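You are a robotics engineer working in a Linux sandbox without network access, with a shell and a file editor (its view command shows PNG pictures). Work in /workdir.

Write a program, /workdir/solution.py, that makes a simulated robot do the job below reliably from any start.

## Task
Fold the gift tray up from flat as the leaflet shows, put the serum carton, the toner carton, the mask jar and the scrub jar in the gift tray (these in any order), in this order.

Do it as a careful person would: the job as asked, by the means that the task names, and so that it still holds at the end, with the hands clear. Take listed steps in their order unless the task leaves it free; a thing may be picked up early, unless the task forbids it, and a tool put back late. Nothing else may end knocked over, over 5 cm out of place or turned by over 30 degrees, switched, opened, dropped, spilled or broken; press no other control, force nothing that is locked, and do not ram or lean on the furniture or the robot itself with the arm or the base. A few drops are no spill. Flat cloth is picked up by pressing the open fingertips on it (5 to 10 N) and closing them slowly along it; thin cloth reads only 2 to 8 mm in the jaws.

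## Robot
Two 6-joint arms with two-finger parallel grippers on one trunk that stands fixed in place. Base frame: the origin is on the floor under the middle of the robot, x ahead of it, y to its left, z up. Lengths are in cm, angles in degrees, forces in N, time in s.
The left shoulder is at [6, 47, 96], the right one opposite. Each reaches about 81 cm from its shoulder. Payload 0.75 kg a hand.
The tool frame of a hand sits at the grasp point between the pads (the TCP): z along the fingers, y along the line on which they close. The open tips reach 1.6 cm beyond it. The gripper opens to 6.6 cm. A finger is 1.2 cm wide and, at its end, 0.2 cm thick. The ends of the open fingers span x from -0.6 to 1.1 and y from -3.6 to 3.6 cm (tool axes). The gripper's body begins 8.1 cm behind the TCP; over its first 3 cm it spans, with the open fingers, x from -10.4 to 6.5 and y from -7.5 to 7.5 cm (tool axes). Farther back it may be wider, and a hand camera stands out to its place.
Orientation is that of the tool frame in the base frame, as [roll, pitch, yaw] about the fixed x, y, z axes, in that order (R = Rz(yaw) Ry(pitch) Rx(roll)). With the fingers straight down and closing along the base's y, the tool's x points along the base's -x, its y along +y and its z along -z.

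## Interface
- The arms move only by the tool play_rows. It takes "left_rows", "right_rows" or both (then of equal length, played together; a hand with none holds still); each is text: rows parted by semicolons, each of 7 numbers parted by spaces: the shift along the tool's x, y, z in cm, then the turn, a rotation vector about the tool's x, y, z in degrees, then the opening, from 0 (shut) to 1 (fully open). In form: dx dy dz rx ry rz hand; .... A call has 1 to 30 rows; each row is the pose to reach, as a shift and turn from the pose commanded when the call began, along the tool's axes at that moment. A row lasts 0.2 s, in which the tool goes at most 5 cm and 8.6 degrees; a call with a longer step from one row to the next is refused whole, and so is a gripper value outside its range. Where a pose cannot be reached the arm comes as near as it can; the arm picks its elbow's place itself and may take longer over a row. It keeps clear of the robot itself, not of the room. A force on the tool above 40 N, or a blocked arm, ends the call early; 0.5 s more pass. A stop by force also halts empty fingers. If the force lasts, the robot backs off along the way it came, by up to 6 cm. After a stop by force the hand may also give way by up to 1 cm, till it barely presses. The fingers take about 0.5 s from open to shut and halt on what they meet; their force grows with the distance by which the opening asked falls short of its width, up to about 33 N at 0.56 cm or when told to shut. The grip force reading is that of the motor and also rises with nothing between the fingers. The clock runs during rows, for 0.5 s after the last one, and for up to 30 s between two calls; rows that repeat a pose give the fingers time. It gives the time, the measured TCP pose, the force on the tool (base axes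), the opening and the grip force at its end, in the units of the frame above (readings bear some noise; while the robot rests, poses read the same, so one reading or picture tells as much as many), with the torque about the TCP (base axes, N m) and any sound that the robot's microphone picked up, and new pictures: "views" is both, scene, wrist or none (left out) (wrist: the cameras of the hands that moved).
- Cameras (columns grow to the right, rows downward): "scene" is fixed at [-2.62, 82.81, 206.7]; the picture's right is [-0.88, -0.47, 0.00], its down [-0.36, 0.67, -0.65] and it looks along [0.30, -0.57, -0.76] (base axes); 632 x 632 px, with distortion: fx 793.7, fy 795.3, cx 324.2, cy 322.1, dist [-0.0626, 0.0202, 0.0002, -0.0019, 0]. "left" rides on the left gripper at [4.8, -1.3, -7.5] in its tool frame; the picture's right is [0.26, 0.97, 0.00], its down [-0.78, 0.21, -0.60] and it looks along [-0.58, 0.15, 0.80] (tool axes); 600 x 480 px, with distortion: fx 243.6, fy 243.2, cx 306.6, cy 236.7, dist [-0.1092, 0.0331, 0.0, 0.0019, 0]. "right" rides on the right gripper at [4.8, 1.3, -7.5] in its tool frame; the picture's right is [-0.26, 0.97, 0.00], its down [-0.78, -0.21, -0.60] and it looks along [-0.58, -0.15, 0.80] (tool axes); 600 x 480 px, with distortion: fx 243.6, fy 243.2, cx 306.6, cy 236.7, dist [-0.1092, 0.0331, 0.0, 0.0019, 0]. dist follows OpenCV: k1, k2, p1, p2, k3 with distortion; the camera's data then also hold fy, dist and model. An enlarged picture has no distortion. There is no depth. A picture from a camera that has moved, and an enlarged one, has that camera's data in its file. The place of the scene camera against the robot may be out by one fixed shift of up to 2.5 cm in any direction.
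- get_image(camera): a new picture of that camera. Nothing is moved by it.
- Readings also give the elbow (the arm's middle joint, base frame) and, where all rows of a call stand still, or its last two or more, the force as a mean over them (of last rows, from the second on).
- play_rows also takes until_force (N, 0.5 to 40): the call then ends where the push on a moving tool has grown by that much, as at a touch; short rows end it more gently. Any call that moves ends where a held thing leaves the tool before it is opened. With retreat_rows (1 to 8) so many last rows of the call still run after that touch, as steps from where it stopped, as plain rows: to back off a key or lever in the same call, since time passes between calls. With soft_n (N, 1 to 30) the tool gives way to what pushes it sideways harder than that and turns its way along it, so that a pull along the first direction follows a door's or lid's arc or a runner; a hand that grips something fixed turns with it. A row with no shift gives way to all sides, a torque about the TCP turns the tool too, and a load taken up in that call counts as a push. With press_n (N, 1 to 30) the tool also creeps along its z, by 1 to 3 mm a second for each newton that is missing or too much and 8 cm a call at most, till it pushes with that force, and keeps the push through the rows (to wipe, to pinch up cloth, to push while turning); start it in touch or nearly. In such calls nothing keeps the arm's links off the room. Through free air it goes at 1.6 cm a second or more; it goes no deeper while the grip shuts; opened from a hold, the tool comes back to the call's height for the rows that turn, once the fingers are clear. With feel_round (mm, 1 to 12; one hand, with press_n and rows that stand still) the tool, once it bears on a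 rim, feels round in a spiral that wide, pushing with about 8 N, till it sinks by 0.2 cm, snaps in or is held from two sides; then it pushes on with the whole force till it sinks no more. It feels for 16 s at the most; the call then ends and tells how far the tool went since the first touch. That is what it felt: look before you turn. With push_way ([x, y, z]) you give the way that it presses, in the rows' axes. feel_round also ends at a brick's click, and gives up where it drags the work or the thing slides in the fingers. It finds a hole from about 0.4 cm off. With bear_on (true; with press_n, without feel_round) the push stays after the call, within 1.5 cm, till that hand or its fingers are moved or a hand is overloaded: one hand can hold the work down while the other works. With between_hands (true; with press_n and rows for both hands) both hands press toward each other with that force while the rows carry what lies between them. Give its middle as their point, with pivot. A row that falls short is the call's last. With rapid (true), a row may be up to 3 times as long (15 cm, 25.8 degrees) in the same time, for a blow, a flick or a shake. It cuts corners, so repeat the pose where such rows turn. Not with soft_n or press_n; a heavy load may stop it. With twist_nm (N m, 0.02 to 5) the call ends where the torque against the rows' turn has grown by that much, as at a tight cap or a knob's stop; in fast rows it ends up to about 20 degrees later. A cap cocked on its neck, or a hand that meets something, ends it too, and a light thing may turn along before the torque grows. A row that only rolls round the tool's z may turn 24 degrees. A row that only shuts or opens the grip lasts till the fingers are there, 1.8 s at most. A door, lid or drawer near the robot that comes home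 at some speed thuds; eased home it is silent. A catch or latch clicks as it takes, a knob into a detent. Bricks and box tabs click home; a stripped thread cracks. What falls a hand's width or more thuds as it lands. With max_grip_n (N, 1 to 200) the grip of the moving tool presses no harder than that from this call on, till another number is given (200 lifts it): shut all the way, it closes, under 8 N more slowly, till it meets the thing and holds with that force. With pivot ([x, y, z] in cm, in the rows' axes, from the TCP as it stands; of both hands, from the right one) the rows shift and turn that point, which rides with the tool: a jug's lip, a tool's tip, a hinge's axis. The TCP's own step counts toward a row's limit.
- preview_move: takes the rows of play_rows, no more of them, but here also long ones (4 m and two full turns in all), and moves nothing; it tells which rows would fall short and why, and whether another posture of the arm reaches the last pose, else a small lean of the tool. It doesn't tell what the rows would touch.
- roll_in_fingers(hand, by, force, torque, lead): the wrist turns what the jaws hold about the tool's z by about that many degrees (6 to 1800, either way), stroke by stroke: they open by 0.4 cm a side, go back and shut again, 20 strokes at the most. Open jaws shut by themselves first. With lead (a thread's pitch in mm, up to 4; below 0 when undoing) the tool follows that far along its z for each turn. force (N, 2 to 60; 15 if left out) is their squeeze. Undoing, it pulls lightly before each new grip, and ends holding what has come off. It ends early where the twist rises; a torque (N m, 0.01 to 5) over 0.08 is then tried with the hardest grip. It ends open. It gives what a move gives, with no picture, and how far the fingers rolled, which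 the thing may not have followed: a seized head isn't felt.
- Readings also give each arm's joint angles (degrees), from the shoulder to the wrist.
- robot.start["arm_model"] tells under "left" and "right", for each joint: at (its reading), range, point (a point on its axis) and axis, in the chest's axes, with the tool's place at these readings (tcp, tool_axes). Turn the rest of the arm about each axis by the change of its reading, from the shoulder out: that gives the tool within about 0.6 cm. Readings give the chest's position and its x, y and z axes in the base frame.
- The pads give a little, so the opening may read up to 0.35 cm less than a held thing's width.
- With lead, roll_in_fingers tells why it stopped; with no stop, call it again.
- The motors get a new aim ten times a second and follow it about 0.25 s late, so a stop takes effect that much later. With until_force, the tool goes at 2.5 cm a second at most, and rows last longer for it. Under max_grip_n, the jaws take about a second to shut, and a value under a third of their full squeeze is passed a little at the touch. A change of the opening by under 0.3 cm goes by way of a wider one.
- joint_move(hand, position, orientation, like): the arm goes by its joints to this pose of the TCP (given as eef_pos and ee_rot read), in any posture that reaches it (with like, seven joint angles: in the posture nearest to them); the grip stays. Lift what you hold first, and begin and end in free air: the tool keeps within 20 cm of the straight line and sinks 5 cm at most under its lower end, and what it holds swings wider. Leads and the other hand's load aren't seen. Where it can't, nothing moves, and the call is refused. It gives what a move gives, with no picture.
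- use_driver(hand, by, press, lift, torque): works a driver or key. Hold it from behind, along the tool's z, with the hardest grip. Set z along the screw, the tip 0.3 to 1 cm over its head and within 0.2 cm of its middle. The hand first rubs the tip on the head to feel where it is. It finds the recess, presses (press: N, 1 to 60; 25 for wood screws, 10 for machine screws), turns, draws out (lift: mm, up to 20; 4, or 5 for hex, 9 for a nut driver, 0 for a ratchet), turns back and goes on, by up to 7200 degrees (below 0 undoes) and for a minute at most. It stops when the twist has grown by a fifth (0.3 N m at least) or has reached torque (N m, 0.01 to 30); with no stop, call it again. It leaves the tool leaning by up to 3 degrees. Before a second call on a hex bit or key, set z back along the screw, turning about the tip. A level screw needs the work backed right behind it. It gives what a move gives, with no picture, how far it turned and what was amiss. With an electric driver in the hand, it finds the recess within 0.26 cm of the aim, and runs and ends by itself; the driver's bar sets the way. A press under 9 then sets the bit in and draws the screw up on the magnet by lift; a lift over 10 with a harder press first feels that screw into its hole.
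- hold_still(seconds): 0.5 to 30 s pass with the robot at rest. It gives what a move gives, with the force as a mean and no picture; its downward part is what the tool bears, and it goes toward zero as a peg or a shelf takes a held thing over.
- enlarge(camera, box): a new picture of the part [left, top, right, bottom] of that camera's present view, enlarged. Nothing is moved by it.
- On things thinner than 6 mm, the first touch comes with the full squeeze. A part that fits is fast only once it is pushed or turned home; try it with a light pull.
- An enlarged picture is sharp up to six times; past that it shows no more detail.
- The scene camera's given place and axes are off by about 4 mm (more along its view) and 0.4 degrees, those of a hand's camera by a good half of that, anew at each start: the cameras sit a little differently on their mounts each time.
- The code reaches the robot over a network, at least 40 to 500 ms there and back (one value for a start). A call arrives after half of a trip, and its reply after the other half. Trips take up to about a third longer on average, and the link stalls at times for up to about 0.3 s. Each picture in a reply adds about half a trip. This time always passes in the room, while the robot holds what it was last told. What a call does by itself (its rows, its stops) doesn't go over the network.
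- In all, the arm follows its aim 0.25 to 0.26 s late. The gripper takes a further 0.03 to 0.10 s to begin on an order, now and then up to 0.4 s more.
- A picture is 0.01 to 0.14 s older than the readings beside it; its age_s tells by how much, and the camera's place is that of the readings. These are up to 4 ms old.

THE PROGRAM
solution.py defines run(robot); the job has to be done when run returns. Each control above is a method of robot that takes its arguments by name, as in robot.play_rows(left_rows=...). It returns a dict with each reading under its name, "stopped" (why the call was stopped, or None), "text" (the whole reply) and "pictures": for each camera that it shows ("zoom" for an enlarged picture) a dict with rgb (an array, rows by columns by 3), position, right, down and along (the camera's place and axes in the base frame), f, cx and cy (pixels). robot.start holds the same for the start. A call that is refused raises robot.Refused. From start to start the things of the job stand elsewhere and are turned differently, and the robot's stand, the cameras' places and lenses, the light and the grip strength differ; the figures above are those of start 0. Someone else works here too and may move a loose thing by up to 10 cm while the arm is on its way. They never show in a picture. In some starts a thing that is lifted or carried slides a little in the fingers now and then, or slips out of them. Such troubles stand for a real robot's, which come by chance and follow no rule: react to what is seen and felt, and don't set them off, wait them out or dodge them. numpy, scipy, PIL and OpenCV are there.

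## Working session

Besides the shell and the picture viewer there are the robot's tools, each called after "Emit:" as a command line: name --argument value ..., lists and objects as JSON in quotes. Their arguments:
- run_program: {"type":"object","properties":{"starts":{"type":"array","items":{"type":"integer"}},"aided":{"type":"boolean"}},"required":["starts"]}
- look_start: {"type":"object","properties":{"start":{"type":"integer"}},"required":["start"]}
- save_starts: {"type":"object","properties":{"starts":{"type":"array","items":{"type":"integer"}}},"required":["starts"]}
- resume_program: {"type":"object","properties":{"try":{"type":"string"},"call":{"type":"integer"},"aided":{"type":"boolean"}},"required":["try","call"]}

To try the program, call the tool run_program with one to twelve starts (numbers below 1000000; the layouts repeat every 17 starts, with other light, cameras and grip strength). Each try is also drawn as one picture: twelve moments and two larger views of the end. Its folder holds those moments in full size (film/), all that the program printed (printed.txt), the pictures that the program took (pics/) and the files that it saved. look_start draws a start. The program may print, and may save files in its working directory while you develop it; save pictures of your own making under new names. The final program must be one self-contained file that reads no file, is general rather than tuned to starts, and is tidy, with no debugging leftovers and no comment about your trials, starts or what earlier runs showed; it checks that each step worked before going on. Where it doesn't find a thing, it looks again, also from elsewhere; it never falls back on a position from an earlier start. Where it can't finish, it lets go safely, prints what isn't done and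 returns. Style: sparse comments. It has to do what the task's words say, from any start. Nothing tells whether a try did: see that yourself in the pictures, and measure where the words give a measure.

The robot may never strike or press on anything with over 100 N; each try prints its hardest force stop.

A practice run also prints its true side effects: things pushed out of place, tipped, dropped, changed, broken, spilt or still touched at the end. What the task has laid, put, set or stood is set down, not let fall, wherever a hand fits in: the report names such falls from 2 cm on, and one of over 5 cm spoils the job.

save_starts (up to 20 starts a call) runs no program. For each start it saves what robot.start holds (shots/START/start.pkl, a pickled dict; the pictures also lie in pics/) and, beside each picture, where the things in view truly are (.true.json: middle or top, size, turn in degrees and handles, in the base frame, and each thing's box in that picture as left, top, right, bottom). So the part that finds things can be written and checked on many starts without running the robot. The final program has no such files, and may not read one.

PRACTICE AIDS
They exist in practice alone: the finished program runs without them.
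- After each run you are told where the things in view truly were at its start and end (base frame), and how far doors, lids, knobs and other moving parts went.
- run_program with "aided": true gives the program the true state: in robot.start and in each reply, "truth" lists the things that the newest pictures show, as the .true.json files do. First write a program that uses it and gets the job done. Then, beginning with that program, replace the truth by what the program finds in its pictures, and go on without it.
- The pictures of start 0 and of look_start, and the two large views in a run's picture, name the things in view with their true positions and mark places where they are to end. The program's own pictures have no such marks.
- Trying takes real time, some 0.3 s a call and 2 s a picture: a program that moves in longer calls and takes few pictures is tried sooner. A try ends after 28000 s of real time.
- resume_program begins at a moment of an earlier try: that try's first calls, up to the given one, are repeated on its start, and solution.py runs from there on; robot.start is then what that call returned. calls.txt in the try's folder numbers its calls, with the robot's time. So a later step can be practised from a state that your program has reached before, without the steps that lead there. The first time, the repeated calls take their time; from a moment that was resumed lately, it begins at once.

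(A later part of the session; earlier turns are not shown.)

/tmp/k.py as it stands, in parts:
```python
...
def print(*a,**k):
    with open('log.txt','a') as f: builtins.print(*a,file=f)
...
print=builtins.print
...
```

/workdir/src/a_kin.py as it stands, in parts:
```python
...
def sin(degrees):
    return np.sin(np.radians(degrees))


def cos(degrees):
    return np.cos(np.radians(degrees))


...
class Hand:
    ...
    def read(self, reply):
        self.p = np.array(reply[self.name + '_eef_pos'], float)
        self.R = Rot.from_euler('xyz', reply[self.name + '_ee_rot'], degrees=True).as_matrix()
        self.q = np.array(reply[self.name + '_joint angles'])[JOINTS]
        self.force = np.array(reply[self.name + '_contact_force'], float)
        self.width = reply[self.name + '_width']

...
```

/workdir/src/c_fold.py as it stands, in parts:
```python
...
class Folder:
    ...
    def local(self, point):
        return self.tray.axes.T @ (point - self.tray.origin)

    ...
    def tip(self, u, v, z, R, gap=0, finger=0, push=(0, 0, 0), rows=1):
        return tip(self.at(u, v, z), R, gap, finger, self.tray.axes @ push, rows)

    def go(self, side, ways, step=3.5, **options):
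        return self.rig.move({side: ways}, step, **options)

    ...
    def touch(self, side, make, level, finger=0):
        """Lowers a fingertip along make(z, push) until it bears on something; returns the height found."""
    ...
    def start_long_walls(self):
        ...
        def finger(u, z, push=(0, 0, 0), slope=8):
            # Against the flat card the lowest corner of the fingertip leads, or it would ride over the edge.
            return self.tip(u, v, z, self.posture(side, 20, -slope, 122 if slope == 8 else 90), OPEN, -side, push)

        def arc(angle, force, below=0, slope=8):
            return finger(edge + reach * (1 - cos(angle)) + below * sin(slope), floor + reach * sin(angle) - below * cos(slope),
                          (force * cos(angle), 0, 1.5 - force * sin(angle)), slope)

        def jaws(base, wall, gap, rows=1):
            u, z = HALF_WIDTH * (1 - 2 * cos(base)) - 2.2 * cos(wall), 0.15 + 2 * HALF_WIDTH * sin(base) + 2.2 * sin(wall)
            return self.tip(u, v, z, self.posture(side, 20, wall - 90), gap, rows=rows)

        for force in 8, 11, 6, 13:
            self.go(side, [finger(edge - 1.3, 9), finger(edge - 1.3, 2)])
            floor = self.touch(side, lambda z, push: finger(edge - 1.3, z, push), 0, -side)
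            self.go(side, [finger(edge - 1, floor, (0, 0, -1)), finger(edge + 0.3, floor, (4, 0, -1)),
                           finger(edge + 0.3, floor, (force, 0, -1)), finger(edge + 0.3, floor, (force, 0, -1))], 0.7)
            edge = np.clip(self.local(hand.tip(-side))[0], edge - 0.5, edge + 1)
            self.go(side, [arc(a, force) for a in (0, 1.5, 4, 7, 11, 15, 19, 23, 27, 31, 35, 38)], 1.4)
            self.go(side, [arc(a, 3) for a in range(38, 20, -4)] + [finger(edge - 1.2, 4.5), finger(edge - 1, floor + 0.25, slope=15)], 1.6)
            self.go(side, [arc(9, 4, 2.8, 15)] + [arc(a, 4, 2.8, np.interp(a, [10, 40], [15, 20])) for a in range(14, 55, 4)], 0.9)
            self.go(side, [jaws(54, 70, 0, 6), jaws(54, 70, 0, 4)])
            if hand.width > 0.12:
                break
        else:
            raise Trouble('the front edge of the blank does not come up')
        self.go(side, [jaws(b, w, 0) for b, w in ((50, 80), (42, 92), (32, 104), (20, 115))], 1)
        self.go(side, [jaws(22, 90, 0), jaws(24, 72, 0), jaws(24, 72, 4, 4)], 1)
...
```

Emit:
run_program --starts '[4,10,13,5]' --aided true

```text
start 4: the program ran to its end; ended at 108 s after 66 calls; force stops 0; side effects: gift tray back is still touched; picture: runs/064_start4/film.png
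truly, at the start (base frame, cm): gift tray middle [39.2, 6.1, 74.9], turned -88.0 degrees; serum carton middle [29.0, 41.6, 76.5], turned 84.0 degrees; gift tray inside top [39.6, 6.1, 75.1], turned -88.0 degrees; toner carton middle [32.0, -27.8, 76.5], turned -112.0 degrees; mask jar middle [55.9, 26.7, 76.8], turned 121.0 degrees; scrub jar middle [57.7, -3.8, 76.8], turned -161.0 degrees; gift tray left inner wall middle [38.7, 27.0, 74.9], turned to 0.0 degrees (shut 90.0, open 0.0); gift tray left wall top middle [38.8, 24.2, 74.9], turned to 0.0 degrees (shut 90.0, open 0.0); gift tray left outer wall middle [38.8, 21.3, 74.9], turned to 0.0 degrees (shut 90.0, open 0.0); gift tray left back ear middle [48.4, 21.8, 74.9], turned to 0.0 degrees (shut 90.0, open 0.0); gift tray left front ear middle [29.2, 21.3, 74.9], turned to 0.0 degrees (shut 90.0, open 0.0); gift tray right front ear middle [30.1, -9.5, 74.9], turned to 0.0 degrees (shut 90.0, open 0.0); gift tray right outer wall middle [39.6, -9.0, 74.9], turned to 0.0 degrees (shut 90.0, open 0.0); gift tray front wall middle [29.5, 5.9, 74.9], turned to 0.0 degrees (shut 90.0, open 0.0); gift tray right wall top middle [39.7, -11.9, 74.9], turned to 0.0 degrees (shut 90.0, open 0.0); blue work board middle [41.2, 6.2, 74.4], turned -88.0 degrees
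truly, at the end (base frame, cm): gift tray middle [39.8, 6.7, 75.0], turned -88.0 degrees; serum carton middle [29.1, 41.7, 76.5], turned 84.0 degrees; gift tray inside top [40.2, 6.7, 75.1], turned -88.0 degrees; toner carton middle [32.1, -27.7, 76.5], turned -112.0 degrees; mask jar middle [56.0, 26.8, 76.8], turned 121.0 degrees; scrub jar middle [57.8, -3.7, 76.8], turned -161.0 degrees; gift tray back wall middle [49.5, 7.0, 74.9], turned to -0.0 degrees (shut 90.0, open 0.0); gift tray right front ear middle [30.8, -9.1, 75.0], turned to -0.1 degrees (shut 90.0, open 0.0); blue work board middle [41.3, 6.3, 74.4], turned -88.0 degrees; gift tray front wall middle [30.1, 6.3, 75.0], turned to 1.1 degrees (shut 90.0, open 0.0); gift tray right back ear middle [49.9, -8.4, 75.0], turned to 0.8 degrees (shut 90.0, open 0.0); gift tray right outer wall middle [40.3, -8.5, 75.0], turned to 0.8 degrees (shut 90.0, open 0.0); gift tray right wall top middle [40.4, -11.4, 75.0], turned to -0.0 degrees (shut 90.0, open 0.0); gift tray right inner wall middle [40.5, -14.2, 75.1], turned to -0.0 degrees (shut 90.0, open 0.0); gift tray left back ear middle [48.8, 22.4, 75.0], turned to 0.1 degrees (shut 90.0, open 0.0); gift tray left outer wall middle [39.2, 21.8, 75.0], turned to 0.5 degrees (shut 90.0, open 0.0)
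truly, parts that move: gift tray left inner wall turns from 90 (shut) to 0 (open) degrees: 0 at the start, 0 to 0 on the way, 0 at the end; gift tray left wall top turns from 90 (shut) to 0 (open) degrees: 0 at the start, 0 to 0 on the way, 0 at the end; gift tray left outer wall turns from 90 (shut) to 0 (open) degrees: 0 at the start, 0 to 0.6 on the way, 0.5 at the end; gift tray left back ear turns from 90 (shut) to 0 (open) degrees: 0 at the start, 0 to 0.1 on the way, 0.1 at the end; gift tray left front ear turns from 90 (shut) to 0 (open) degrees: 0 at the start, 0 to 0 on the way, 0 at the end; gift tray right front ear turns from 90 (shut) to 0 (open) degrees: 0 at the start, -0.1 to 0 on the way, -0.1 at the end; gift tray right outer wall turns from 90 (shut) to 0 (open) degrees: 0 at the start, 0 to 1.2 on the way, 0.8 at the end; gift tray front wall turns from 90 (shut) to 0 (open) degrees: 0 at the start, -0.1 to 2.2 on the way, 1.1 at the end

start 10: the program ran to its end; ended at 109 s after 62 calls; force stops 0; side effects: gift tray back is still touched; picture: runs/064_start10/film.png
truly, at the start (base frame, cm): gift tray middle [39.9, 2.4, 74.9], turned -91.0 degrees; serum carton middle [32.2, 40.6, 76.3], turned -22.0 degrees; gift tray inside top [40.3, 2.4, 75.1], turned -91.0 degrees; toner carton middle [57.2, -19.3, 76.5], turned 108.0 degrees; mask jar middle [49.6, 43.4, 76.0], turned 176.0 degrees; scrub jar middle [57.8, -2.9, 76.8], turned -123.0 degrees; gift tray right front ear middle [30.0, -12.8, 74.9], turned to 0.0 degrees (shut 90.0, open 0.0); gift tray right outer wall middle [39.6, -12.8, 74.9], turned to 0.0 degrees (shut 90.0, open 0.0); gift tray right wall top middle [39.6, -15.7, 74.9], turned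 to -0.0 degrees (shut 90.0, open 0.0); gift tray right inner wall middle [39.5, -18.5, 74.9], turned to -0.0 degrees (shut 90.0, open 0.0); gift tray left inner wall middle [40.4, 23.2, 74.9], turned to -0.0 degrees (shut 90.0, open 0.0); gift tray left wall top middle [40.3, 20.4, 74.9], turned to -0.0 degrees (shut 90.0, open 0.0); gift tray left front ear middle [30.7, 18.0, 74.9], turned to 0.0 degrees (shut 90.0, open 0.0); gift tray left outer wall middle [40.3, 17.5, 74.9], turned to 0.0 degrees (shut 90.0, open 0.0); gift tray front wall middle [30.2, 2.6, 74.9], turned to -0.0 degrees (shut 90.0, open 0.0); gift tray right back ear middle [49.2, -13.2, 74.9], turned to 0.0 degrees (shut 90.0, open 0.0)
truly, at the end (base frame, cm): gift tray middle [40.4, 2.8, 74.9], turned -90.0 degrees; serum carton middle [32.3, 40.7, 76.2], turned -21.0 degrees; gift tray inside top [40.8, 2.8, 75.1], turned -90.0 degrees; toner carton middle [57.2, -19.2, 76.5], turned 108.0 degrees; mask jar middle [49.6, 43.4, 76.0], turned 176.0 degrees; scrub jar middle [57.9, -2.8, 76.8], turned -123.0 degrees; gift tray back wall middle [50.1, 2.9, 74.9], turned to -0.1 degrees (shut 90.0, open 0.0); gift tray front wall middle [30.7, 2.8, 75.0], turned to 1.1 degrees (shut 90.0, open 0.0); blue work board middle [42.0, 2.4, 74.4], turned -91.0 degrees; gift tray right outer wall middle [40.4, -12.3, 75.0], turned to 0.7 degrees (shut 90.0, open 0.0); gift tray right back ear middle [50.0, -12.6, 75.0], turned to 0.7 degrees (shut 90.0, open 0.0); gift tray left back ear middle [50.0, 18.3, 75.0], turned to 0.4 degrees (shut 90.0, open 0.0); gift tray right wall top middle [40.4, -15.2, 75.0], turned to -0.0 degrees (shut 90.0, open 0.0); gift tray left outer wall middle [40.4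, 18.0, 75.0], turned to 0.6 degrees (shut 90.0, open 0.0); gift tray right inner wall middle [40.4, -18.0, 75.1], turned to -0.0 degrees (shut 90.0, open 0.0); gift tray left wall top middle [40.4, 20.9, 75.0], turned to -0.0 degrees (shut 90.0, open 0.0)
truly, parts that move: gift tray right front ear turns from 90 (shut) to 0 (open) degrees: 0 at the start, -0.1 to 0 on the way, -0.1 at the end; gift tray right outer wall turns from 90 (shut) to 0 (open) degrees: 0 at the start, 0 to 0.8 on the way, 0.7 at the end; gift tray right wall top turns from 90 (shut) to 0 (open) degrees: -0 at the start, -0 to -0 on the way, -0 at the end; gift tray right inner wall turns from 90 (shut) to 0 (open) degrees: -0 at the start, -0 to -0 on the way, -0 at the end; gift tray left inner wall turns from 90 (shut) to 0 (open) degrees: -0 at the start, -0 to -0 on the way, -0 at the end; gift tray left wall top turns from 90 (shut) to 0 (open) degrees: -0 at the start, -0 to -0 on the way, -0 at the end; gift tray left front ear turns from 90 (shut) to 0 (open) degrees: 0 at the start, -0.1 to 0 on the way, -0.1 at the end; gift tray left outer wall turns from 90 (shut) to 0 (open) degrees: 0 at the start, 0 to 0.7 on the way, 0.6 at the end

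start 13: the program ran to its end; ended at 96 s after 61 calls; force stops 0; side effects: gift tray back is still touched; picture: runs/064_start13/film.png
truly, at the start (base frame, cm): gift tray middle [39.0, -5.0, 74.9], turned -89.0 degrees; serum carton middle [43.3, 32.0, 76.4], turned -35.0 degrees; gift tray inside top [39.4, -5.0, 75.1], turned -89.0 degrees; toner carton middle [57.4, -1.2, 76.5], turned 132.0 degrees; mask jar middle [30.1, 36.4, 76.0], turned -174.0 degrees; scrub jar middle [31.5, -32.0, 76.8], turned -93.0 degrees; gift tray left front ear middle [29.2, 10.3, 74.9], turned to 0.0 degrees (shut 90.0, open 0.0); gift tray front wall middle [29.3, -5.1, 74.9], turned to 0.0 degrees (shut 90.0, open 0.0); gift tray right front ear middle [29.7, -20.6, 74.9], turned to 0.0 degrees (shut 90.0, open 0.0); gift tray left outer wall middle [38.8, 10.1, 74.9], turned to 0.0 degrees (shut 90.0, open 0.0); gift tray left wall top middle [38.8, 13.0, 74.9], turned to 0.0 degrees (shut 90.0, open 0.0); gift tray left inner wall middle [38.8, 15.9, 74.9], turned to 0.0 degrees (shut 90.0, open 0.0); gift tray right outer wall middle [39.2, -20.2, 74.9], turned to 0.0 degrees (shut 90.0, open 0.0); blue work board middle [41.0, -5.0, 74.4], turned -89.0 degrees; gift tray right wall top middle [39.3, -23.1, 74.9], turned to 0.0 degrees (shut 90.0, open 0.0); gift tray right inner wall middle [39.3, -25.9, 74.9], turned to 0.0 degrees (shut 90.0, open 0.0)
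truly, at the end (base frame, cm): gift tray middle [39.5, -5.4, 75.0], turned -90.0 degrees; serum carton middle [43.4, 32.0, 76.4], turned -35.0 degrees; gift tray inside top [39.9, -5.4, 75.1], turned -90.0 degrees; toner carton middle [57.4, -1.3, 76.5], turned 132.0 degrees; mask jar middle [30.1, 36.4, 76.0], turned -174.0 degrees; scrub jar middle [31.5, -32.1, 76.8], turned -93.0 degrees; gift tray back wall middle [49.2, -5.5, 74.9], turned to -0.1 degrees (shut 90.0, open 0.0); gift tray front wall middle [29.8, -5.3, 75.0], turned to 1.1 degrees (shut 90.0, open 0.0); gift tray left front ear middle [30.0, 10.1, 75.0], turned to -0.1 degrees (shut 90.0, open 0.0); blue work board middle [41.1, -5.1, 74.4], turned -89.0 degrees; gift tray left back ear middle [49.2, 10.0, 75.0], turned to 0.8 degrees (shut 90.0, open 0.0); gift tray left outer wall middle [39.6, 9.8, 75.0], turned to 0.7 degrees (shut 90.0, open 0.0); gift tray left wall top middle [39.6, 12.6, 75.0], turned to -0.0 degrees (shut 90.0, open 0.0); gift tray left inner wall middle [39.6, 15.5, 75.1], turned to -0.0 degrees (shut 90.0, open 0.0); gift tray right back ear middle [49.0, -20.9, 75.0], turned to 0.3 degrees (shut 90.0, open 0.0); gift tray right outer wall middle [39.4, -20.5, 75.0], turned to 0.2 degrees (shut 90.0, open 0.0)
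truly, parts that move: gift tray left front ear turns from 90 (shut) to 0 (open) degrees: 0 at the start, -0.1 to 0 on the way, -0.1 at the end; gift tray front wall turns from 90 (shut) to 0 (open) degrees: 0 at the start, 0 to 2.2 on the way, 1.1 at the end; gift tray right front ear turns from 90 (shut) to 0 (open) degrees: 0 at the start, -0.1 to 0 on the way, -0.1 at the end; gift tray left outer wall turns from 90 (shut) to 0 (open) degrees: 0 at the start, 0 to 0.8 on the way, 0.7 at the end; gift tray left wall top turns from 90 (shut) to 0 (open) degrees: 0 at the start, 0 to 0 on the way, -0 at the end; gift tray left inner wall turns from 90 (shut) to 0 (open) degrees: 0 at the start, 0 to 0 on the way, -0 at the end; gift tray right outer wall turns from 90 (shut) to 0 (open) degrees: 0 at the start, 0 to 0.3 on the way, 0.2 at the end; gift tray right wall top turns from 90 (shut) to 0 (open) degrees: 0 at the start, 0 to 0 on the way, -0 at the end

start 5: the program ran to its end; ended at 125 s after 66 calls; force stops 0; side effects: gift tray back is still touched; picture: runs/064_start5/film.png
truly, at the start (base frame, cm): gift tray middle [39.6, -3.1, 74.9], turned -91.0 degrees; serum carton middle [40.7, 34.6, 76.2], turned -3.0 degrees; gift tray inside top [40.0, -3.2, 75.1], turned -91.0 degrees; toner carton middle [56.2, -12.9, 76.5], turned -84.0 degrees; mask jar middle [52.8, 22.7, 76.8], turned 162.0 degrees; scrub jar middle [43.4, -34.9, 76.8], turned 140.0 degrees; gift tray left front ear middle [30.3, 12.4, 74.9], turned to 0.0 degrees (shut 90.0, open 0.0); gift tray left wall top middle [39.9, 14.9, 74.9], turned to -0.0 degrees (shut 90.0, open 0.0); gift tray left outer wall middle [39.9, 12.0, 74.9], turned to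 0.0 degrees (shut 90.0, open 0.0); gift tray left inner wall middle [40.0, 17.7, 74.9], turned to -0.0 degrees (shut 90.0, open 0.0); gift tray left back ear middle [49.5, 12.1, 74.9], turned to 0.0 degrees (shut 90.0, open 0.0); gift tray front wall middle [29.9, -3.0, 74.9], turned to -0.0 degrees (shut 90.0, open 0.0); gift tray right front ear middle [29.8, -18.4, 74.9], turned to 0.0 degrees (shut 90.0, open 0.0); blue work board middle [41.6, -3.2, 74.4], turned -91.0 degrees; gift tray right outer wall middle [39.4, -18.3, 74.9], turned to 0.0 degrees (shut 90.0, open 0.0); gift tray right wall top middle [39.4, -21.2, 74.9], turned to -0.0 degrees (shut 90.0, open 0.0)
truly, at the end (base frame, cm): gift tray middle [40.4, -3.5, 74.9], turned -93.0 degrees; serum carton middle [40.8, 34.6, 76.1], turned -2.0 degrees; gift tray inside top [40.8, -3.5, 75.1], turned -93.0 degrees; toner carton middle [56.3, -13.0, 76.5], turned -84.0 degrees; mask jar middle [52.9, 22.6, 76.8], turned 162.0 degrees; scrub jar middle [43.4, -35.0, 76.8], turned 140.0 degrees; gift tray back wall middle [50.1, -3.9, 74.9], turned to -0.1 degrees (shut 90.0, open 0.0); gift tray front wall middle [30.6, -3.0, 75.0], turned to 1.1 degrees (shut 90.0, open 0.0); blue work board middle [41.7, -3.3, 74.4], turned -91.0 degrees; gift tray left front ear middle [31.5, 12.4, 75.0], turned to -0.1 degrees (shut 90.0, open 0.0); gift tray left back ear middle [50.6, 11.5, 75.0], turned to 0.7 degrees (shut 90.0, open 0.0); gift tray left outer wall middle [41.0, 11.7, 75.0], turned to 0.7 degrees (shut 90.0, open 0.0); gift tray right back ear middle [49.2, -19.3, 75.0], turned to 0.4 degrees (shut 90.0, open 0.0); gift tray left wall top middle [41.2, 14.5, 75.0], turned to -0.0 degrees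 (shut 90.0, open 0.0); gift tray left inner wall middle [41.3, 17.4, 75.0], turned to -0.0 degrees (shut 90.0, open 0.0); gift tray right outer wall middle [39.7, -18.6, 75.0], turned to 0.4 degrees (shut 90.0, open 0.0)
truly, parts that move: gift tray left front ear turns from 90 (shut) to 0 (open) degrees: 0 at the start, -0.1 to 0 on the way, -0.1 at the end; gift tray left wall top turns from 90 (shut) to 0 (open) degrees: -0 at the start, -0 to -0 on the way, -0 at the end; gift tray left outer wall turns from 90 (shut) to 0 (open) degrees: 0 at the start, 0 to 0.8 on the way, 0.7 at the end; gift tray left inner wall turns from 90 (shut) to 0 (open) degrees: -0 at the start, -0 to -0 on the way, -0 at the end; gift tray left back ear turns from 90 (shut) to 0 (open) degrees: 0 at the start, 0 to 0.7 on the way, 0.7 at the end; gift tray front wall turns from 90 (shut) to 0 (open) degrees: -0 at the start, -0 to 2.1 on the way, 1.1 at the end; gift tray right front ear turns from 90 (shut) to 0 (open) degrees: 0 at the start, -0.1 to 0 on the way, -0.1 at the end; gift tray right outer wall turns from 90 (shut) to 0 (open) degrees: 0 at the start, 0 to 0.5 on the way, 0.4 at the end
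```

```bash
cd /workdir; for r in runs/064*; do echo $r; grep -hE "TRIAL|>>| hold " $r/log.txt | sed -e 's/  */ /g' | cut -c1-170; done
```

```text
runs/064_start10
[4] hold l [10.4 -1.2 2. ] w0.00 e[-0.1 0.2 -0.5] o0.0 F[-8. 7. 2.] q5=55 T39.9,2.4,-1
[6] hold l [10.5 -1.3 0.2] w0.00 e[0. 0. 0.1] o0.3 F[ 2. -6. 25.] q5=53 T39.9,2.4,-1
TRIAL 8 20 122 6 1 floor -0.19 edge -12.61 dz 0.01 [-16.2 -8.3 11.8] -> 10 [40.1, 2.4, 76.1] [-12.3 -5.2 3.3] [-8.5 1.1 -3.7]
TRIAL 8 20 122 3 1 floor -0.18 edge -12.69 dz 0.02 [-11.4 -7.8 10.4] -> 10 [40.1, 2.5, 76.2] [-12.3 -5.4 3.4] [-5.1 0.1 -3.7]
TRIAL 8 20 122 6 5 floor -0.18 edge -12.66 dz 0.04 [-15.3 -8.8 16.8] -> 10 [40.2, 2.5, 76.2] [-12.3 -5.4 3.3] [-8.9 -0.1 -3.1]
TRIAL 8 20 122 3 5 floor -0.17 edge -13.22 dz -0.02 [-13.3 -11.7 17.3] -> 0 [40.1, 2.6, 75.0] [-11.7 -5.6 3.6] [-0.4 -0.2 -3.5]
TRIAL 8 20 140 4 3 floor -0.15 edge -12.77 dz 0.04 [-12.9 -11.1 14.5] -> 10 [40.2, 2.6, 76.2] [-12.4 -5.4 3.3] [-7.1 -0.2 -4. ]
TRIAL 14 20 115 4 3 floor -0.12 edge -12.71 dz 0.04 [-10.4 -7.8 11.2] -> 10 [40.2, 2.7, 76.2] [-12.3 -5.5 3.3] [-6.1 -1.1 -4.4]
TRIAL 0 25 130 4 3 floor -0.34 edge -12.67 dz 0.01 [-12.6 -9.4 12.5] -> 11 [40.3, 2.7, 76.3] [-12.3 -5.3 3.3] [-4.8 2.2 -4.9]
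TRIAL 8 10 130 4 3 floor -0.21 edge -12.70 dz 0.03 [-14.2 -8.9 11.2] -> 10 [40.3, 2.7, 76.2] [-12.3 -5.4 3.4] [-7.1 -0.1 -4.6]
TRIAL 8 20 122 1 3 floor -0.18 edge -13.17 dz -0.02 [-10.1 -8.6 11.7] -> 0 [40.2, 2.8, 75.0] [-12.4 -5.3 3.6] [-0.7 -0.9 -4.6]
TRIAL 8 20 122 9 5 floor -0.18 edge -12.60 dz 0.03 [-23.2 -13.5 17.5] -> 10 [40.4, 2.8, 76.1] [-12.2 -5.6 3.1] [-12.8 0.8 -3.9]
TRIAL 8 30 unreachable
TRIAL 8 20 105 4 3 floor -0.26 edge -12.54 dz 0.01 [-15.5 -11.5 15.3] -> 10 [40.5, 2.8, 76.2] [-12.2 -5.5 3.2] [-6.2 -0.5 -4.8]
runs/064_start13
[4] hold r [10.2 3.8 2.1] w0.00 e[-0.3 -0.2 -0.4] o0.0 F[-6. -5. 2.] q5=53 T39.0,-5.0,1
[6] hold r [10.4 3.9 0.2] w0.00 e[-0.1 -0. 0.2] o-0.2 F[ 6. 9. 25.] q5=51 T39.0,-5.0,1
TRIAL 8 20 122 6 1 floor -0.10 edge -12.34 dz -0.03 [-13.4 5.5 7.4] -> 10 [39.2, -5.0, 76.2] [-11.9 8. 3.4] [-8.8 -0.5 -4. ]
TRIAL 8 20 122 3 1 floor -0.11 edge -12.37 dz 0.02 [-8.2 4.8 4.3] -> 11 [39.3, -5.1, 76.3] [-12. 7.9 3.5] [-5.2 -1.9 -4.2]
TRIAL 8 20 122 6 5 floor -0.11 edge -12.46 dz 0.00 [-14.2 7.2 13.9] -> 10 [39.3, -5.1, 76.2] [-12.1 8. 3.2] [-9.3 0.5 -4.2]
TRIAL 8 20 122 3 5 floor -0.09 edge -12.97 dz 0.01 [-11.9 8.7 16.6] -> 0 [39.2, -5.2, 75.0] [-11.2 8.2 3.9] [-0.3 -1.2 -2.4]
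TRIAL 8 20 140 4 3 floor -0.13 edge -12.65 dz 0.03 [-13.2 8.6 10. ] -> 10 [39.4, -5.2, 76.2] [-12.3 7.9 3.4] [-7. -0.4 -4.5]
TRIAL 14 20 115 4 3 floor -0.12 edge -12.57 dz -0.00 [-10.6 6.4 11. ] -> 0 [39.3, -5.2, 75.0] [-10.7 8.4 3.7] [-0.8 0.1 -3.7]
TRIAL 0 25 130 4 3 floor -0.03 edge -12.86 dz 0.02 [-15.5 11.9 15. ] -> 10 [39.4, -5.3, 76.2] [-12.5 8.1 3.4] [-5.8 0.2 -3.8]
TRIAL 8 10 130 4 3 floor -0.02 edge -12.43 dz 0.01 [-14.3 8.5 11. ] -> 10 [39.5, -5.3, 76.2] [-12.1 8. 3.4] [-6.9 0.7 -3.9]
TRIAL 8 20 122 1 3 floor -0.09 edge -12.97 dz -0.01 [-9. 7.1 11.4] -> 0 [39.4, -5.3, 75.0] [-12.2 8.1 3.7] [-1.5 -0.6 -3.6]
TRIAL 8 20 122 9 5 floor -0.12 edge -12.48 dz -0.01 [-19.2 7.4 15.1] -> 10 [39.6, -5.3, 76.2] [-12. 8. 3.3] [-13.2 2. -3.4]
TRIAL 8 30 unreachable
TRIAL 8 20 105 4 3 floor -0.12 edge -12.30 dz -0.01 [-10.8 7.7 13.6] -> 10 [39.6, -5.4, 76.2] [-11.9 8.1 3.4] [-5.8 0.1 -5.2]
runs/064_start4
[4] hold l [10.2 -4.9 2.1] w0.00 e[-0.3 0.2 -0.4] o0.0 F[-7. 6. 2.] q5=50 T39.2,6.1,2
[6] hold l [10.3 -5. 0.2] w0.00 e[-0.2 -0. 0.1] o0.7 F[-5. -1. 28.] q5=49 T39.2,6.1,2
TRIAL 8 20 122 6 1 floor 0.20 edge -12.27 dz -0.01 [-15.6 -10. 12.8] -> 9 [39.4, 6.2, 76.1] [-11.9 -9.2 3.6] [-10. -1. -2.3]
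TRIAL 8 20 122 3 1 floor 0.20 edge -12.34 dz -0.01 [-11.2 -9.7 9.3] -> 9 [39.4, 6.2, 76.1] [-12. -9.2 3.5] [-4.9 -1.3 -5. ]
TRIAL 8 20 122 6 5 floor 0.22 edge -12.41 dz -0.02 [-15.6 -10.1 12.9] -> 10 [39.5, 6.3, 76.1] [-12.1 -9.2 3.5] [-9.8 0.1 -4.7]
TRIAL 8 20 122 3 5 floor 0.21 edge -13.17 dz -0.02 [-14. -12.9 17.3] -> 0 [39.4, 6.3, 75.0] [-11.5 -9.4 4. ] [-0.6 0. -3.1]
TRIAL 8 20 140 4 3 floor 0.24 edge -12.41 dz -0.03 [-14. -10.9 12.1] -> 10 [39.6, 6.4, 76.2] [-12.1 -9.2 3.6] [-6.6 -2.3 -4.7]
TRIAL 14 20 115 4 3 floor 0.16 edge -12.41 dz 0.02 [-12.6 -9.2 14.9] -> 10 [39.6, 6.4, 76.2] [-11.9 -9.1 3.8] [-4.9 0.1 -4.8]
TRIAL 0 25 130 4 3 floor 0.27 edge -12.39 dz -0.01 [-13. -8.5 14.6] -> 10 [39.6, 6.5, 76.1] [-12. -9.3 3.6] [-6.9 -2.2 -5.3]
TRIAL 8 10 130 4 3 floor 0.26 edge -12.51 dz -0.06 [-16.1 -12.6 13.6] -> 10 [39.7, 6.5, 76.2] [-12.1 -9.3 3.6] [-8.1 -1.4 -4.7]
TRIAL 8 20 122 1 3 floor 0.21 edge -12.94 dz -0.01 [-11.4 -11.8 15.3] -> 0 [39.6, 6.5, 75.0] [-12.1 -9.1 4. ] [-1.3 0. -3.9]
TRIAL 8 20 122 9 5 floor 0.20 edge -12.24 dz -0.00 [-19.6 -9.2 16. ] -> 9 [39.8, 6.6, 76.1] [-11.9 -9.3 3.4] [-14.4 -2.8 -3.9]
TRIAL 8 30 115 4 3 floor 0.23 edge -12.19 dz -0.01 [-10.2 -7.6 12.5] -> 10 [39.8, 6.6, 76.1] [-11.8 -9.2 3.5] [-6.8 -1.6 -4.6]
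TRIAL 8 20 105 4 3 floor 0.17 edge -12.28 dz 0.02 [-11. -10.2 14.1] -> 10 [39.9, 6.7, 76.2] [-11.9 -9.2 3.5] [-5.1 -0.5 -3.4]
runs/064_start5
[4] hold r [10.3 2.1 2.3] w0.01 e[-0.1 -0. -0.2] o0.0 F[-4. -4. 2.] q5=52 T39.6,-3.1,-1
[6] hold r [10.4 2. 0.3] w0.01 e[-0.1 -0. 0.2] o-0.1 F[ 2. 5. 27.] q5=50 T39.6,-3.1,-1
TRIAL 8 20 122 6 1 floor -0.08 edge -12.56 dz 0.01 [-14.7 4.8 7.3] -> 10 [39.9, -3.2, 76.2] [-12.2 6. 3.4] [-8.9 -0.1 -4.3]
TRIAL 8 20 122 3 1 floor -0.09 edge -12.65 dz 0.01 [-13.2 8.2 9.4] -> 11 [39.9, -3.2, 76.3] [-12.3 6. 3.6] [-4.5 -1.5 -4.5]
TRIAL 8 20 122 6 5 floor -0.08 edge -12.57 dz -0.01 [-17.2 9.7 13.8] -> 10 [40.0, -3.2, 76.2] [-12.2 6.1 3.3] [-9.5 0.8 -3.6]
TRIAL 8 20 122 3 5 floor -0.05 edge -12.84 dz -0.00 [-12.4 9.6 16. ] -> 0 [39.9, -3.2, 75.0] [-11.1 6.5 3.6] [-0.3 0.6 -4.1]
TRIAL 8 20 140 4 3 floor -0.08 edge -12.75 dz -0.01 [-14.9 10.4 13.2] -> 10 [40.1, -3.3, 76.3] [-12.3 6.1 3.5] [-6.5 0.7 -4.4]
TRIAL 14 20 115 4 3 floor -0.09 edge -12.55 dz 0.01 [-12.2 9.4 12.5] -> 10 [40.1, -3.3, 76.2] [-12.2 5.9 3.5] [-5.9 -0.4 -4.1]
TRIAL 0 25 130 4 3 floor -0.04 edge -12.84 dz -0.01 [-18.1 12.6 17.3] -> 9 [40.2, -3.3, 76.1] [-12.5 6.2 3.1] [-7. 1.7 -4.2]
TRIAL 8 10 130 4 3 floor -0.05 edge -12.69 dz -0.01 [-14.6 10. 12. ] -> 10 [40.2, -3.4, 76.2] [-12.3 6. 3.4] [-7.1 0.3 -4.6]
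TRIAL 8 20 122 1 3 floor -0.08 edge -12.79 dz 0.03 [-7.1 5.9 7.1] -> 0 [40.1, -3.4, 75.0] [-12. 6.1 3.6] [-1.2 1.8 -3.4]
TRIAL 8 20 122 9 5 floor -0.07 edge -12.58 dz 0.00 [-21.2 9.5 18.2] -> 10 [40.4, -3.4, 76.1] [-12.2 6.2 3.2] [-13.7 1.2 -3.6]
TRIAL 8 30 115 4 3 floor -0.04 edge -12.69 dz 0.00 [-12.8 9.8 12.5] -> 11 [40.4, -3.5, 76.3] [-12.3 6. 3.6] [-5.1 -1.1 -5.7]
TRIAL 8 20 105 4 3 floor -0.10 edge -12.39 dz 0.01 [-11.4 8.6 13.1] -> 10 [40.5, -3.5, 76.2] [-12. 6. 3.5] [-6. -0.4 -4.8]
```

```bash
cd /workdir; python3 - <<'E'
s=open('src/c_fold.py').read()
a=s.index("        for force in 8, 11, 6, 13:"); b=s.index("            self.go(side, [arc(a, 3) for a in range(38, 20, -4)]")
s=s[:a]+'''        for force in 6, 8, 6, 9, 7:
            self.go(side, [finger(edge - 1.4, 9), finger(edge - 1.4, 2)])
            floor = self.touch(side, lambda z, push: finger(edge - 1.4, z, push), 0, -side)
            self.go(side, [finger(u, floor - 0.1, (push, 0, -1.5)) for u, push in
                           ((edge - 1, 0), (edge + 0.2, force / 2), (edge + 0.2, force))], 0.7)
            edge = np.clip(self.local(hand.tip(-side))[0], edge - 0.4, edge + 1)
            self.go(side, [arc(a, force) for a in (0, 1, 2, 3, 4.5, 6, 8, 10)], 1)
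            if hand.force[0] > -3.5:
                continue
            self.go(side, [arc(a, force) for a in range(14, 39, 4)], 1.2)
'''+s[b:]
s=s.replace("(force * cos(angle), 0, 1.5 - force * sin(angle)), slope)","(force * cos(angle), 0, min(1.5, angle / 2 - 0.5) - force * sin(angle)), slope)")
open('src/c_fold.py','w').write(s)
E
cat > /tmp/show.py <<'E'
import pickle,sys,cv2,numpy as np
fs=sys.argv[1:]
rows=[]
for f in fs:
    d=pickle.load(open(f,'rb')); ims=[]
    for k in ('scene',1,-1):
        if k in d['pics']:
            im=d['pics'][k]['rgb']; ims.append(cv2.resize(im,(int(im.shape[1]*400/im.shape[0]),400),interpolation=cv2.INTER_AREA))
            print(f,k,im.shape,{a:np.round(b,2) if not isinstance(b,str) else b for a,b in d['pics'][k].items() if a!='rgb'})
    r=np.hstack(ims); rows.append(np.pad(r,((0,0),(0,1450-r.shape[1]),(0,0))))
cv2.imwrite('/tmp/m.png',np.vstack(rows)[:,:,::-1])
E
python3 /tmp/show.py runs/063_start10/g00.pkl runs/063_start10/g05.pkl runs/063_start10/g08.pkl | head -3
```

```text
runs/063_start10/g00.pkl scene (632, 632, 3) {'position': array([-29.84, -69.06, 222.88]), 'right': array([ 0.68, -0.73,  0.  ]), 'down': array([-0.58, -0.54, -0.61]), 'along': array([ 0.45,  0.42, -0.79]), 'f': np.float64(1856.5), 'cx': np.float64(366.6), 'cy': np.float64(211.5), 'age_s': np.float64(0.09)}
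runs/063_start10/g00.pkl 1 (480, 600, 3) {'position': array([ 38.82,  25.43, 103.11]), 'right': array([ 0.97,  0.23, -0.05]), 'down': array([ 0.19, -0.67,  0.72]), 'along': array([ 0.14, -0.71, -0.69]), 'f': np.float64(243.6), 'cx': np.float64(306.6), 'cy': np.float64(236.7), 'fy': np.float64(243.2), 'dist': array([-0.11,  0.03,  0.  ,  0.  ,  0.  ]), 'model': 'radial', 'age_s': np.float64(0.02)}
runs/063_start10/g00.pkl -1 (480, 600, 3) {'position': array([ 38.19, -20.65, 103.11]), 'right': array([-0.96,  0.27,  0.04]), 'down': array([0.21, 0.66, 0.72]), 'along': array([ 0.16,  0.7 , -0.69]), 'f': np.float64(243.6), 'cx': np.float64(306.6), 'cy': np.float64(236.7), 'fy': np.float64(243.2), 'dist': array([-0.11,  0.03,  0.  ,  0.  ,  0.  ]), 'model': 'radial', 'age_s': np.float64(0.04)}
```

View /tmp/m.png

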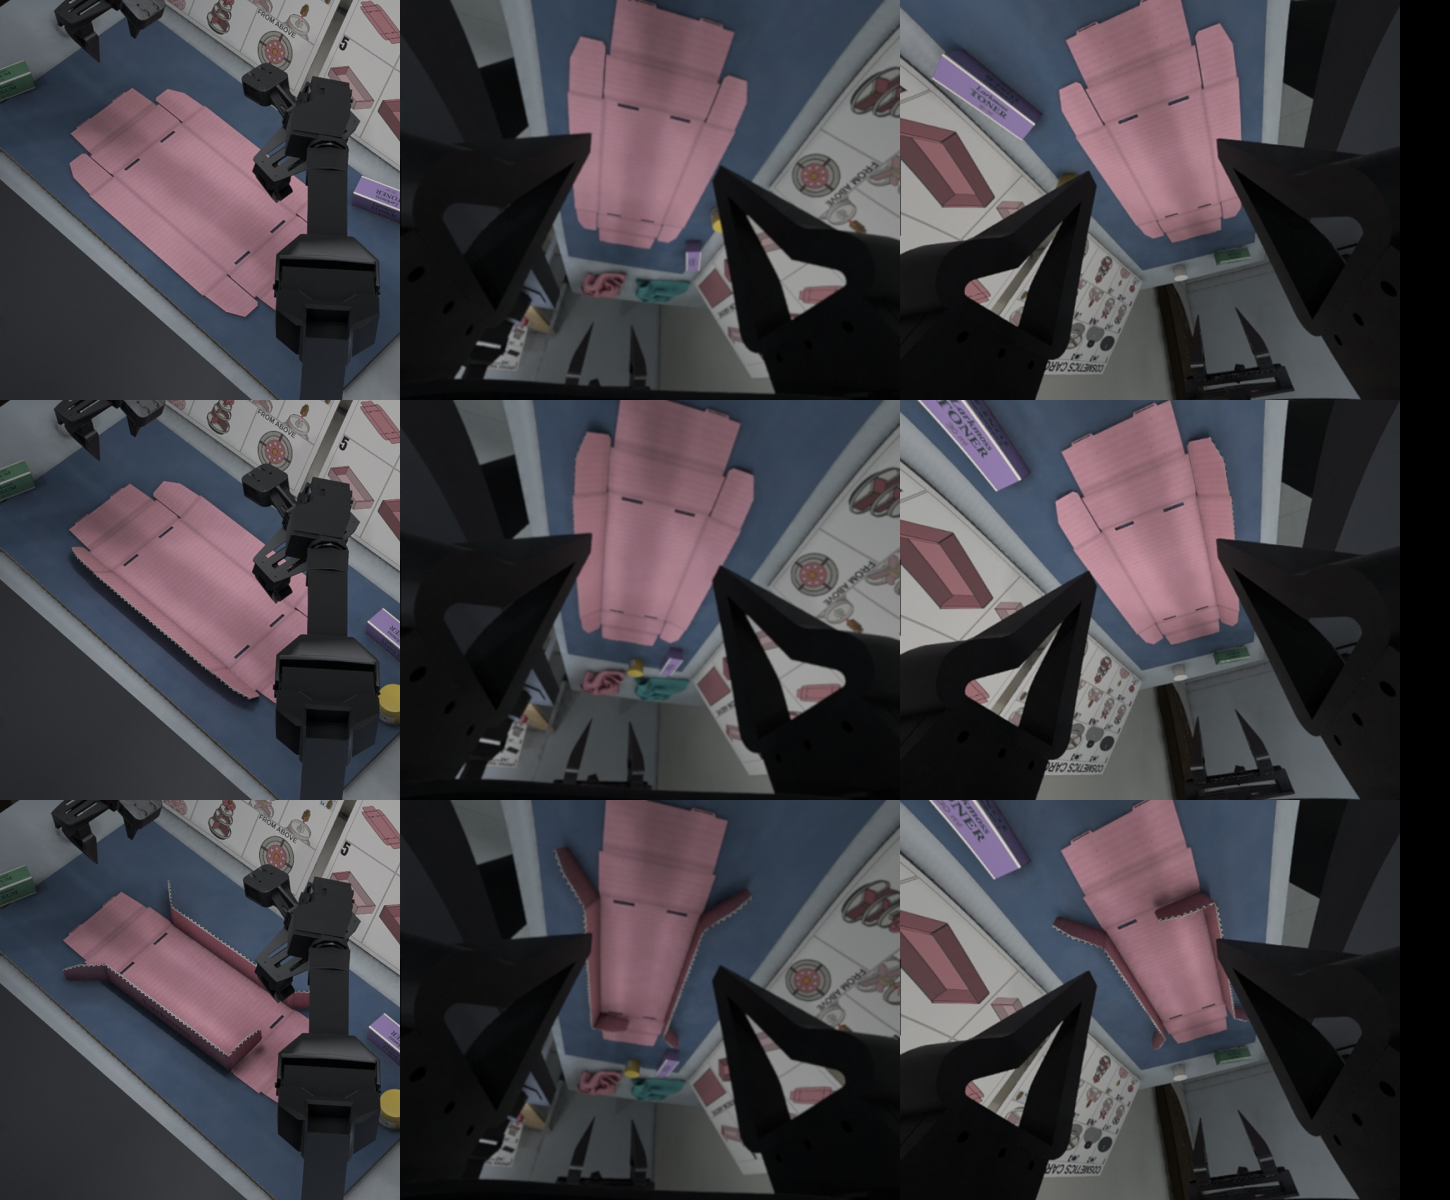

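```bash
cd /workdir; cat > /tmp/show2.py <<'E'
import pickle,sys,cv2,numpy as np
W=int(sys.argv[1]); C=int(sys.argv[2]); ims=[]
for f in sys.argv[3:]:
    f,_,k=f.partition(':'); d=pickle.load(open(f,'rb'))
    for kk,p in d['pics'].items():
        if k and str(kk) not in k.split(','): continue
        im=p['rgb']; h=int(W*0.8); s=min(W/im.shape[1],h/im.shape[0]); im=cv2.resize(im,None,fx=s,fy=s,interpolation=cv2.INTER_AREA)
        ims.append(np.pad(im,((0,h-im.shape[0]),(0,W-im.shape[1]),(0,0))))
while len(ims)%C: ims.append(ims[0]*0)
cv2.imwrite('/tmp/m.png',np.vstack([np.hstack(ims[i:i+C]) for i in range(0,len(ims),C)])[:,:,::-1])
E
python3 /tmp/show2.py 375 4 runs/063_start10/i2[0-3].pkl runs/063_start13/i2[0-3].pkl runs/063_start3/i2[1-4].pkl runs/063_start10/g01.pkl:1,-1 runs/063_start13/g01.pkl:1,-1 runs/063_start3/g01.pkl:1,-1 runs/063_start0/g01.pkl:1,-1
```

```text
(no output)
```

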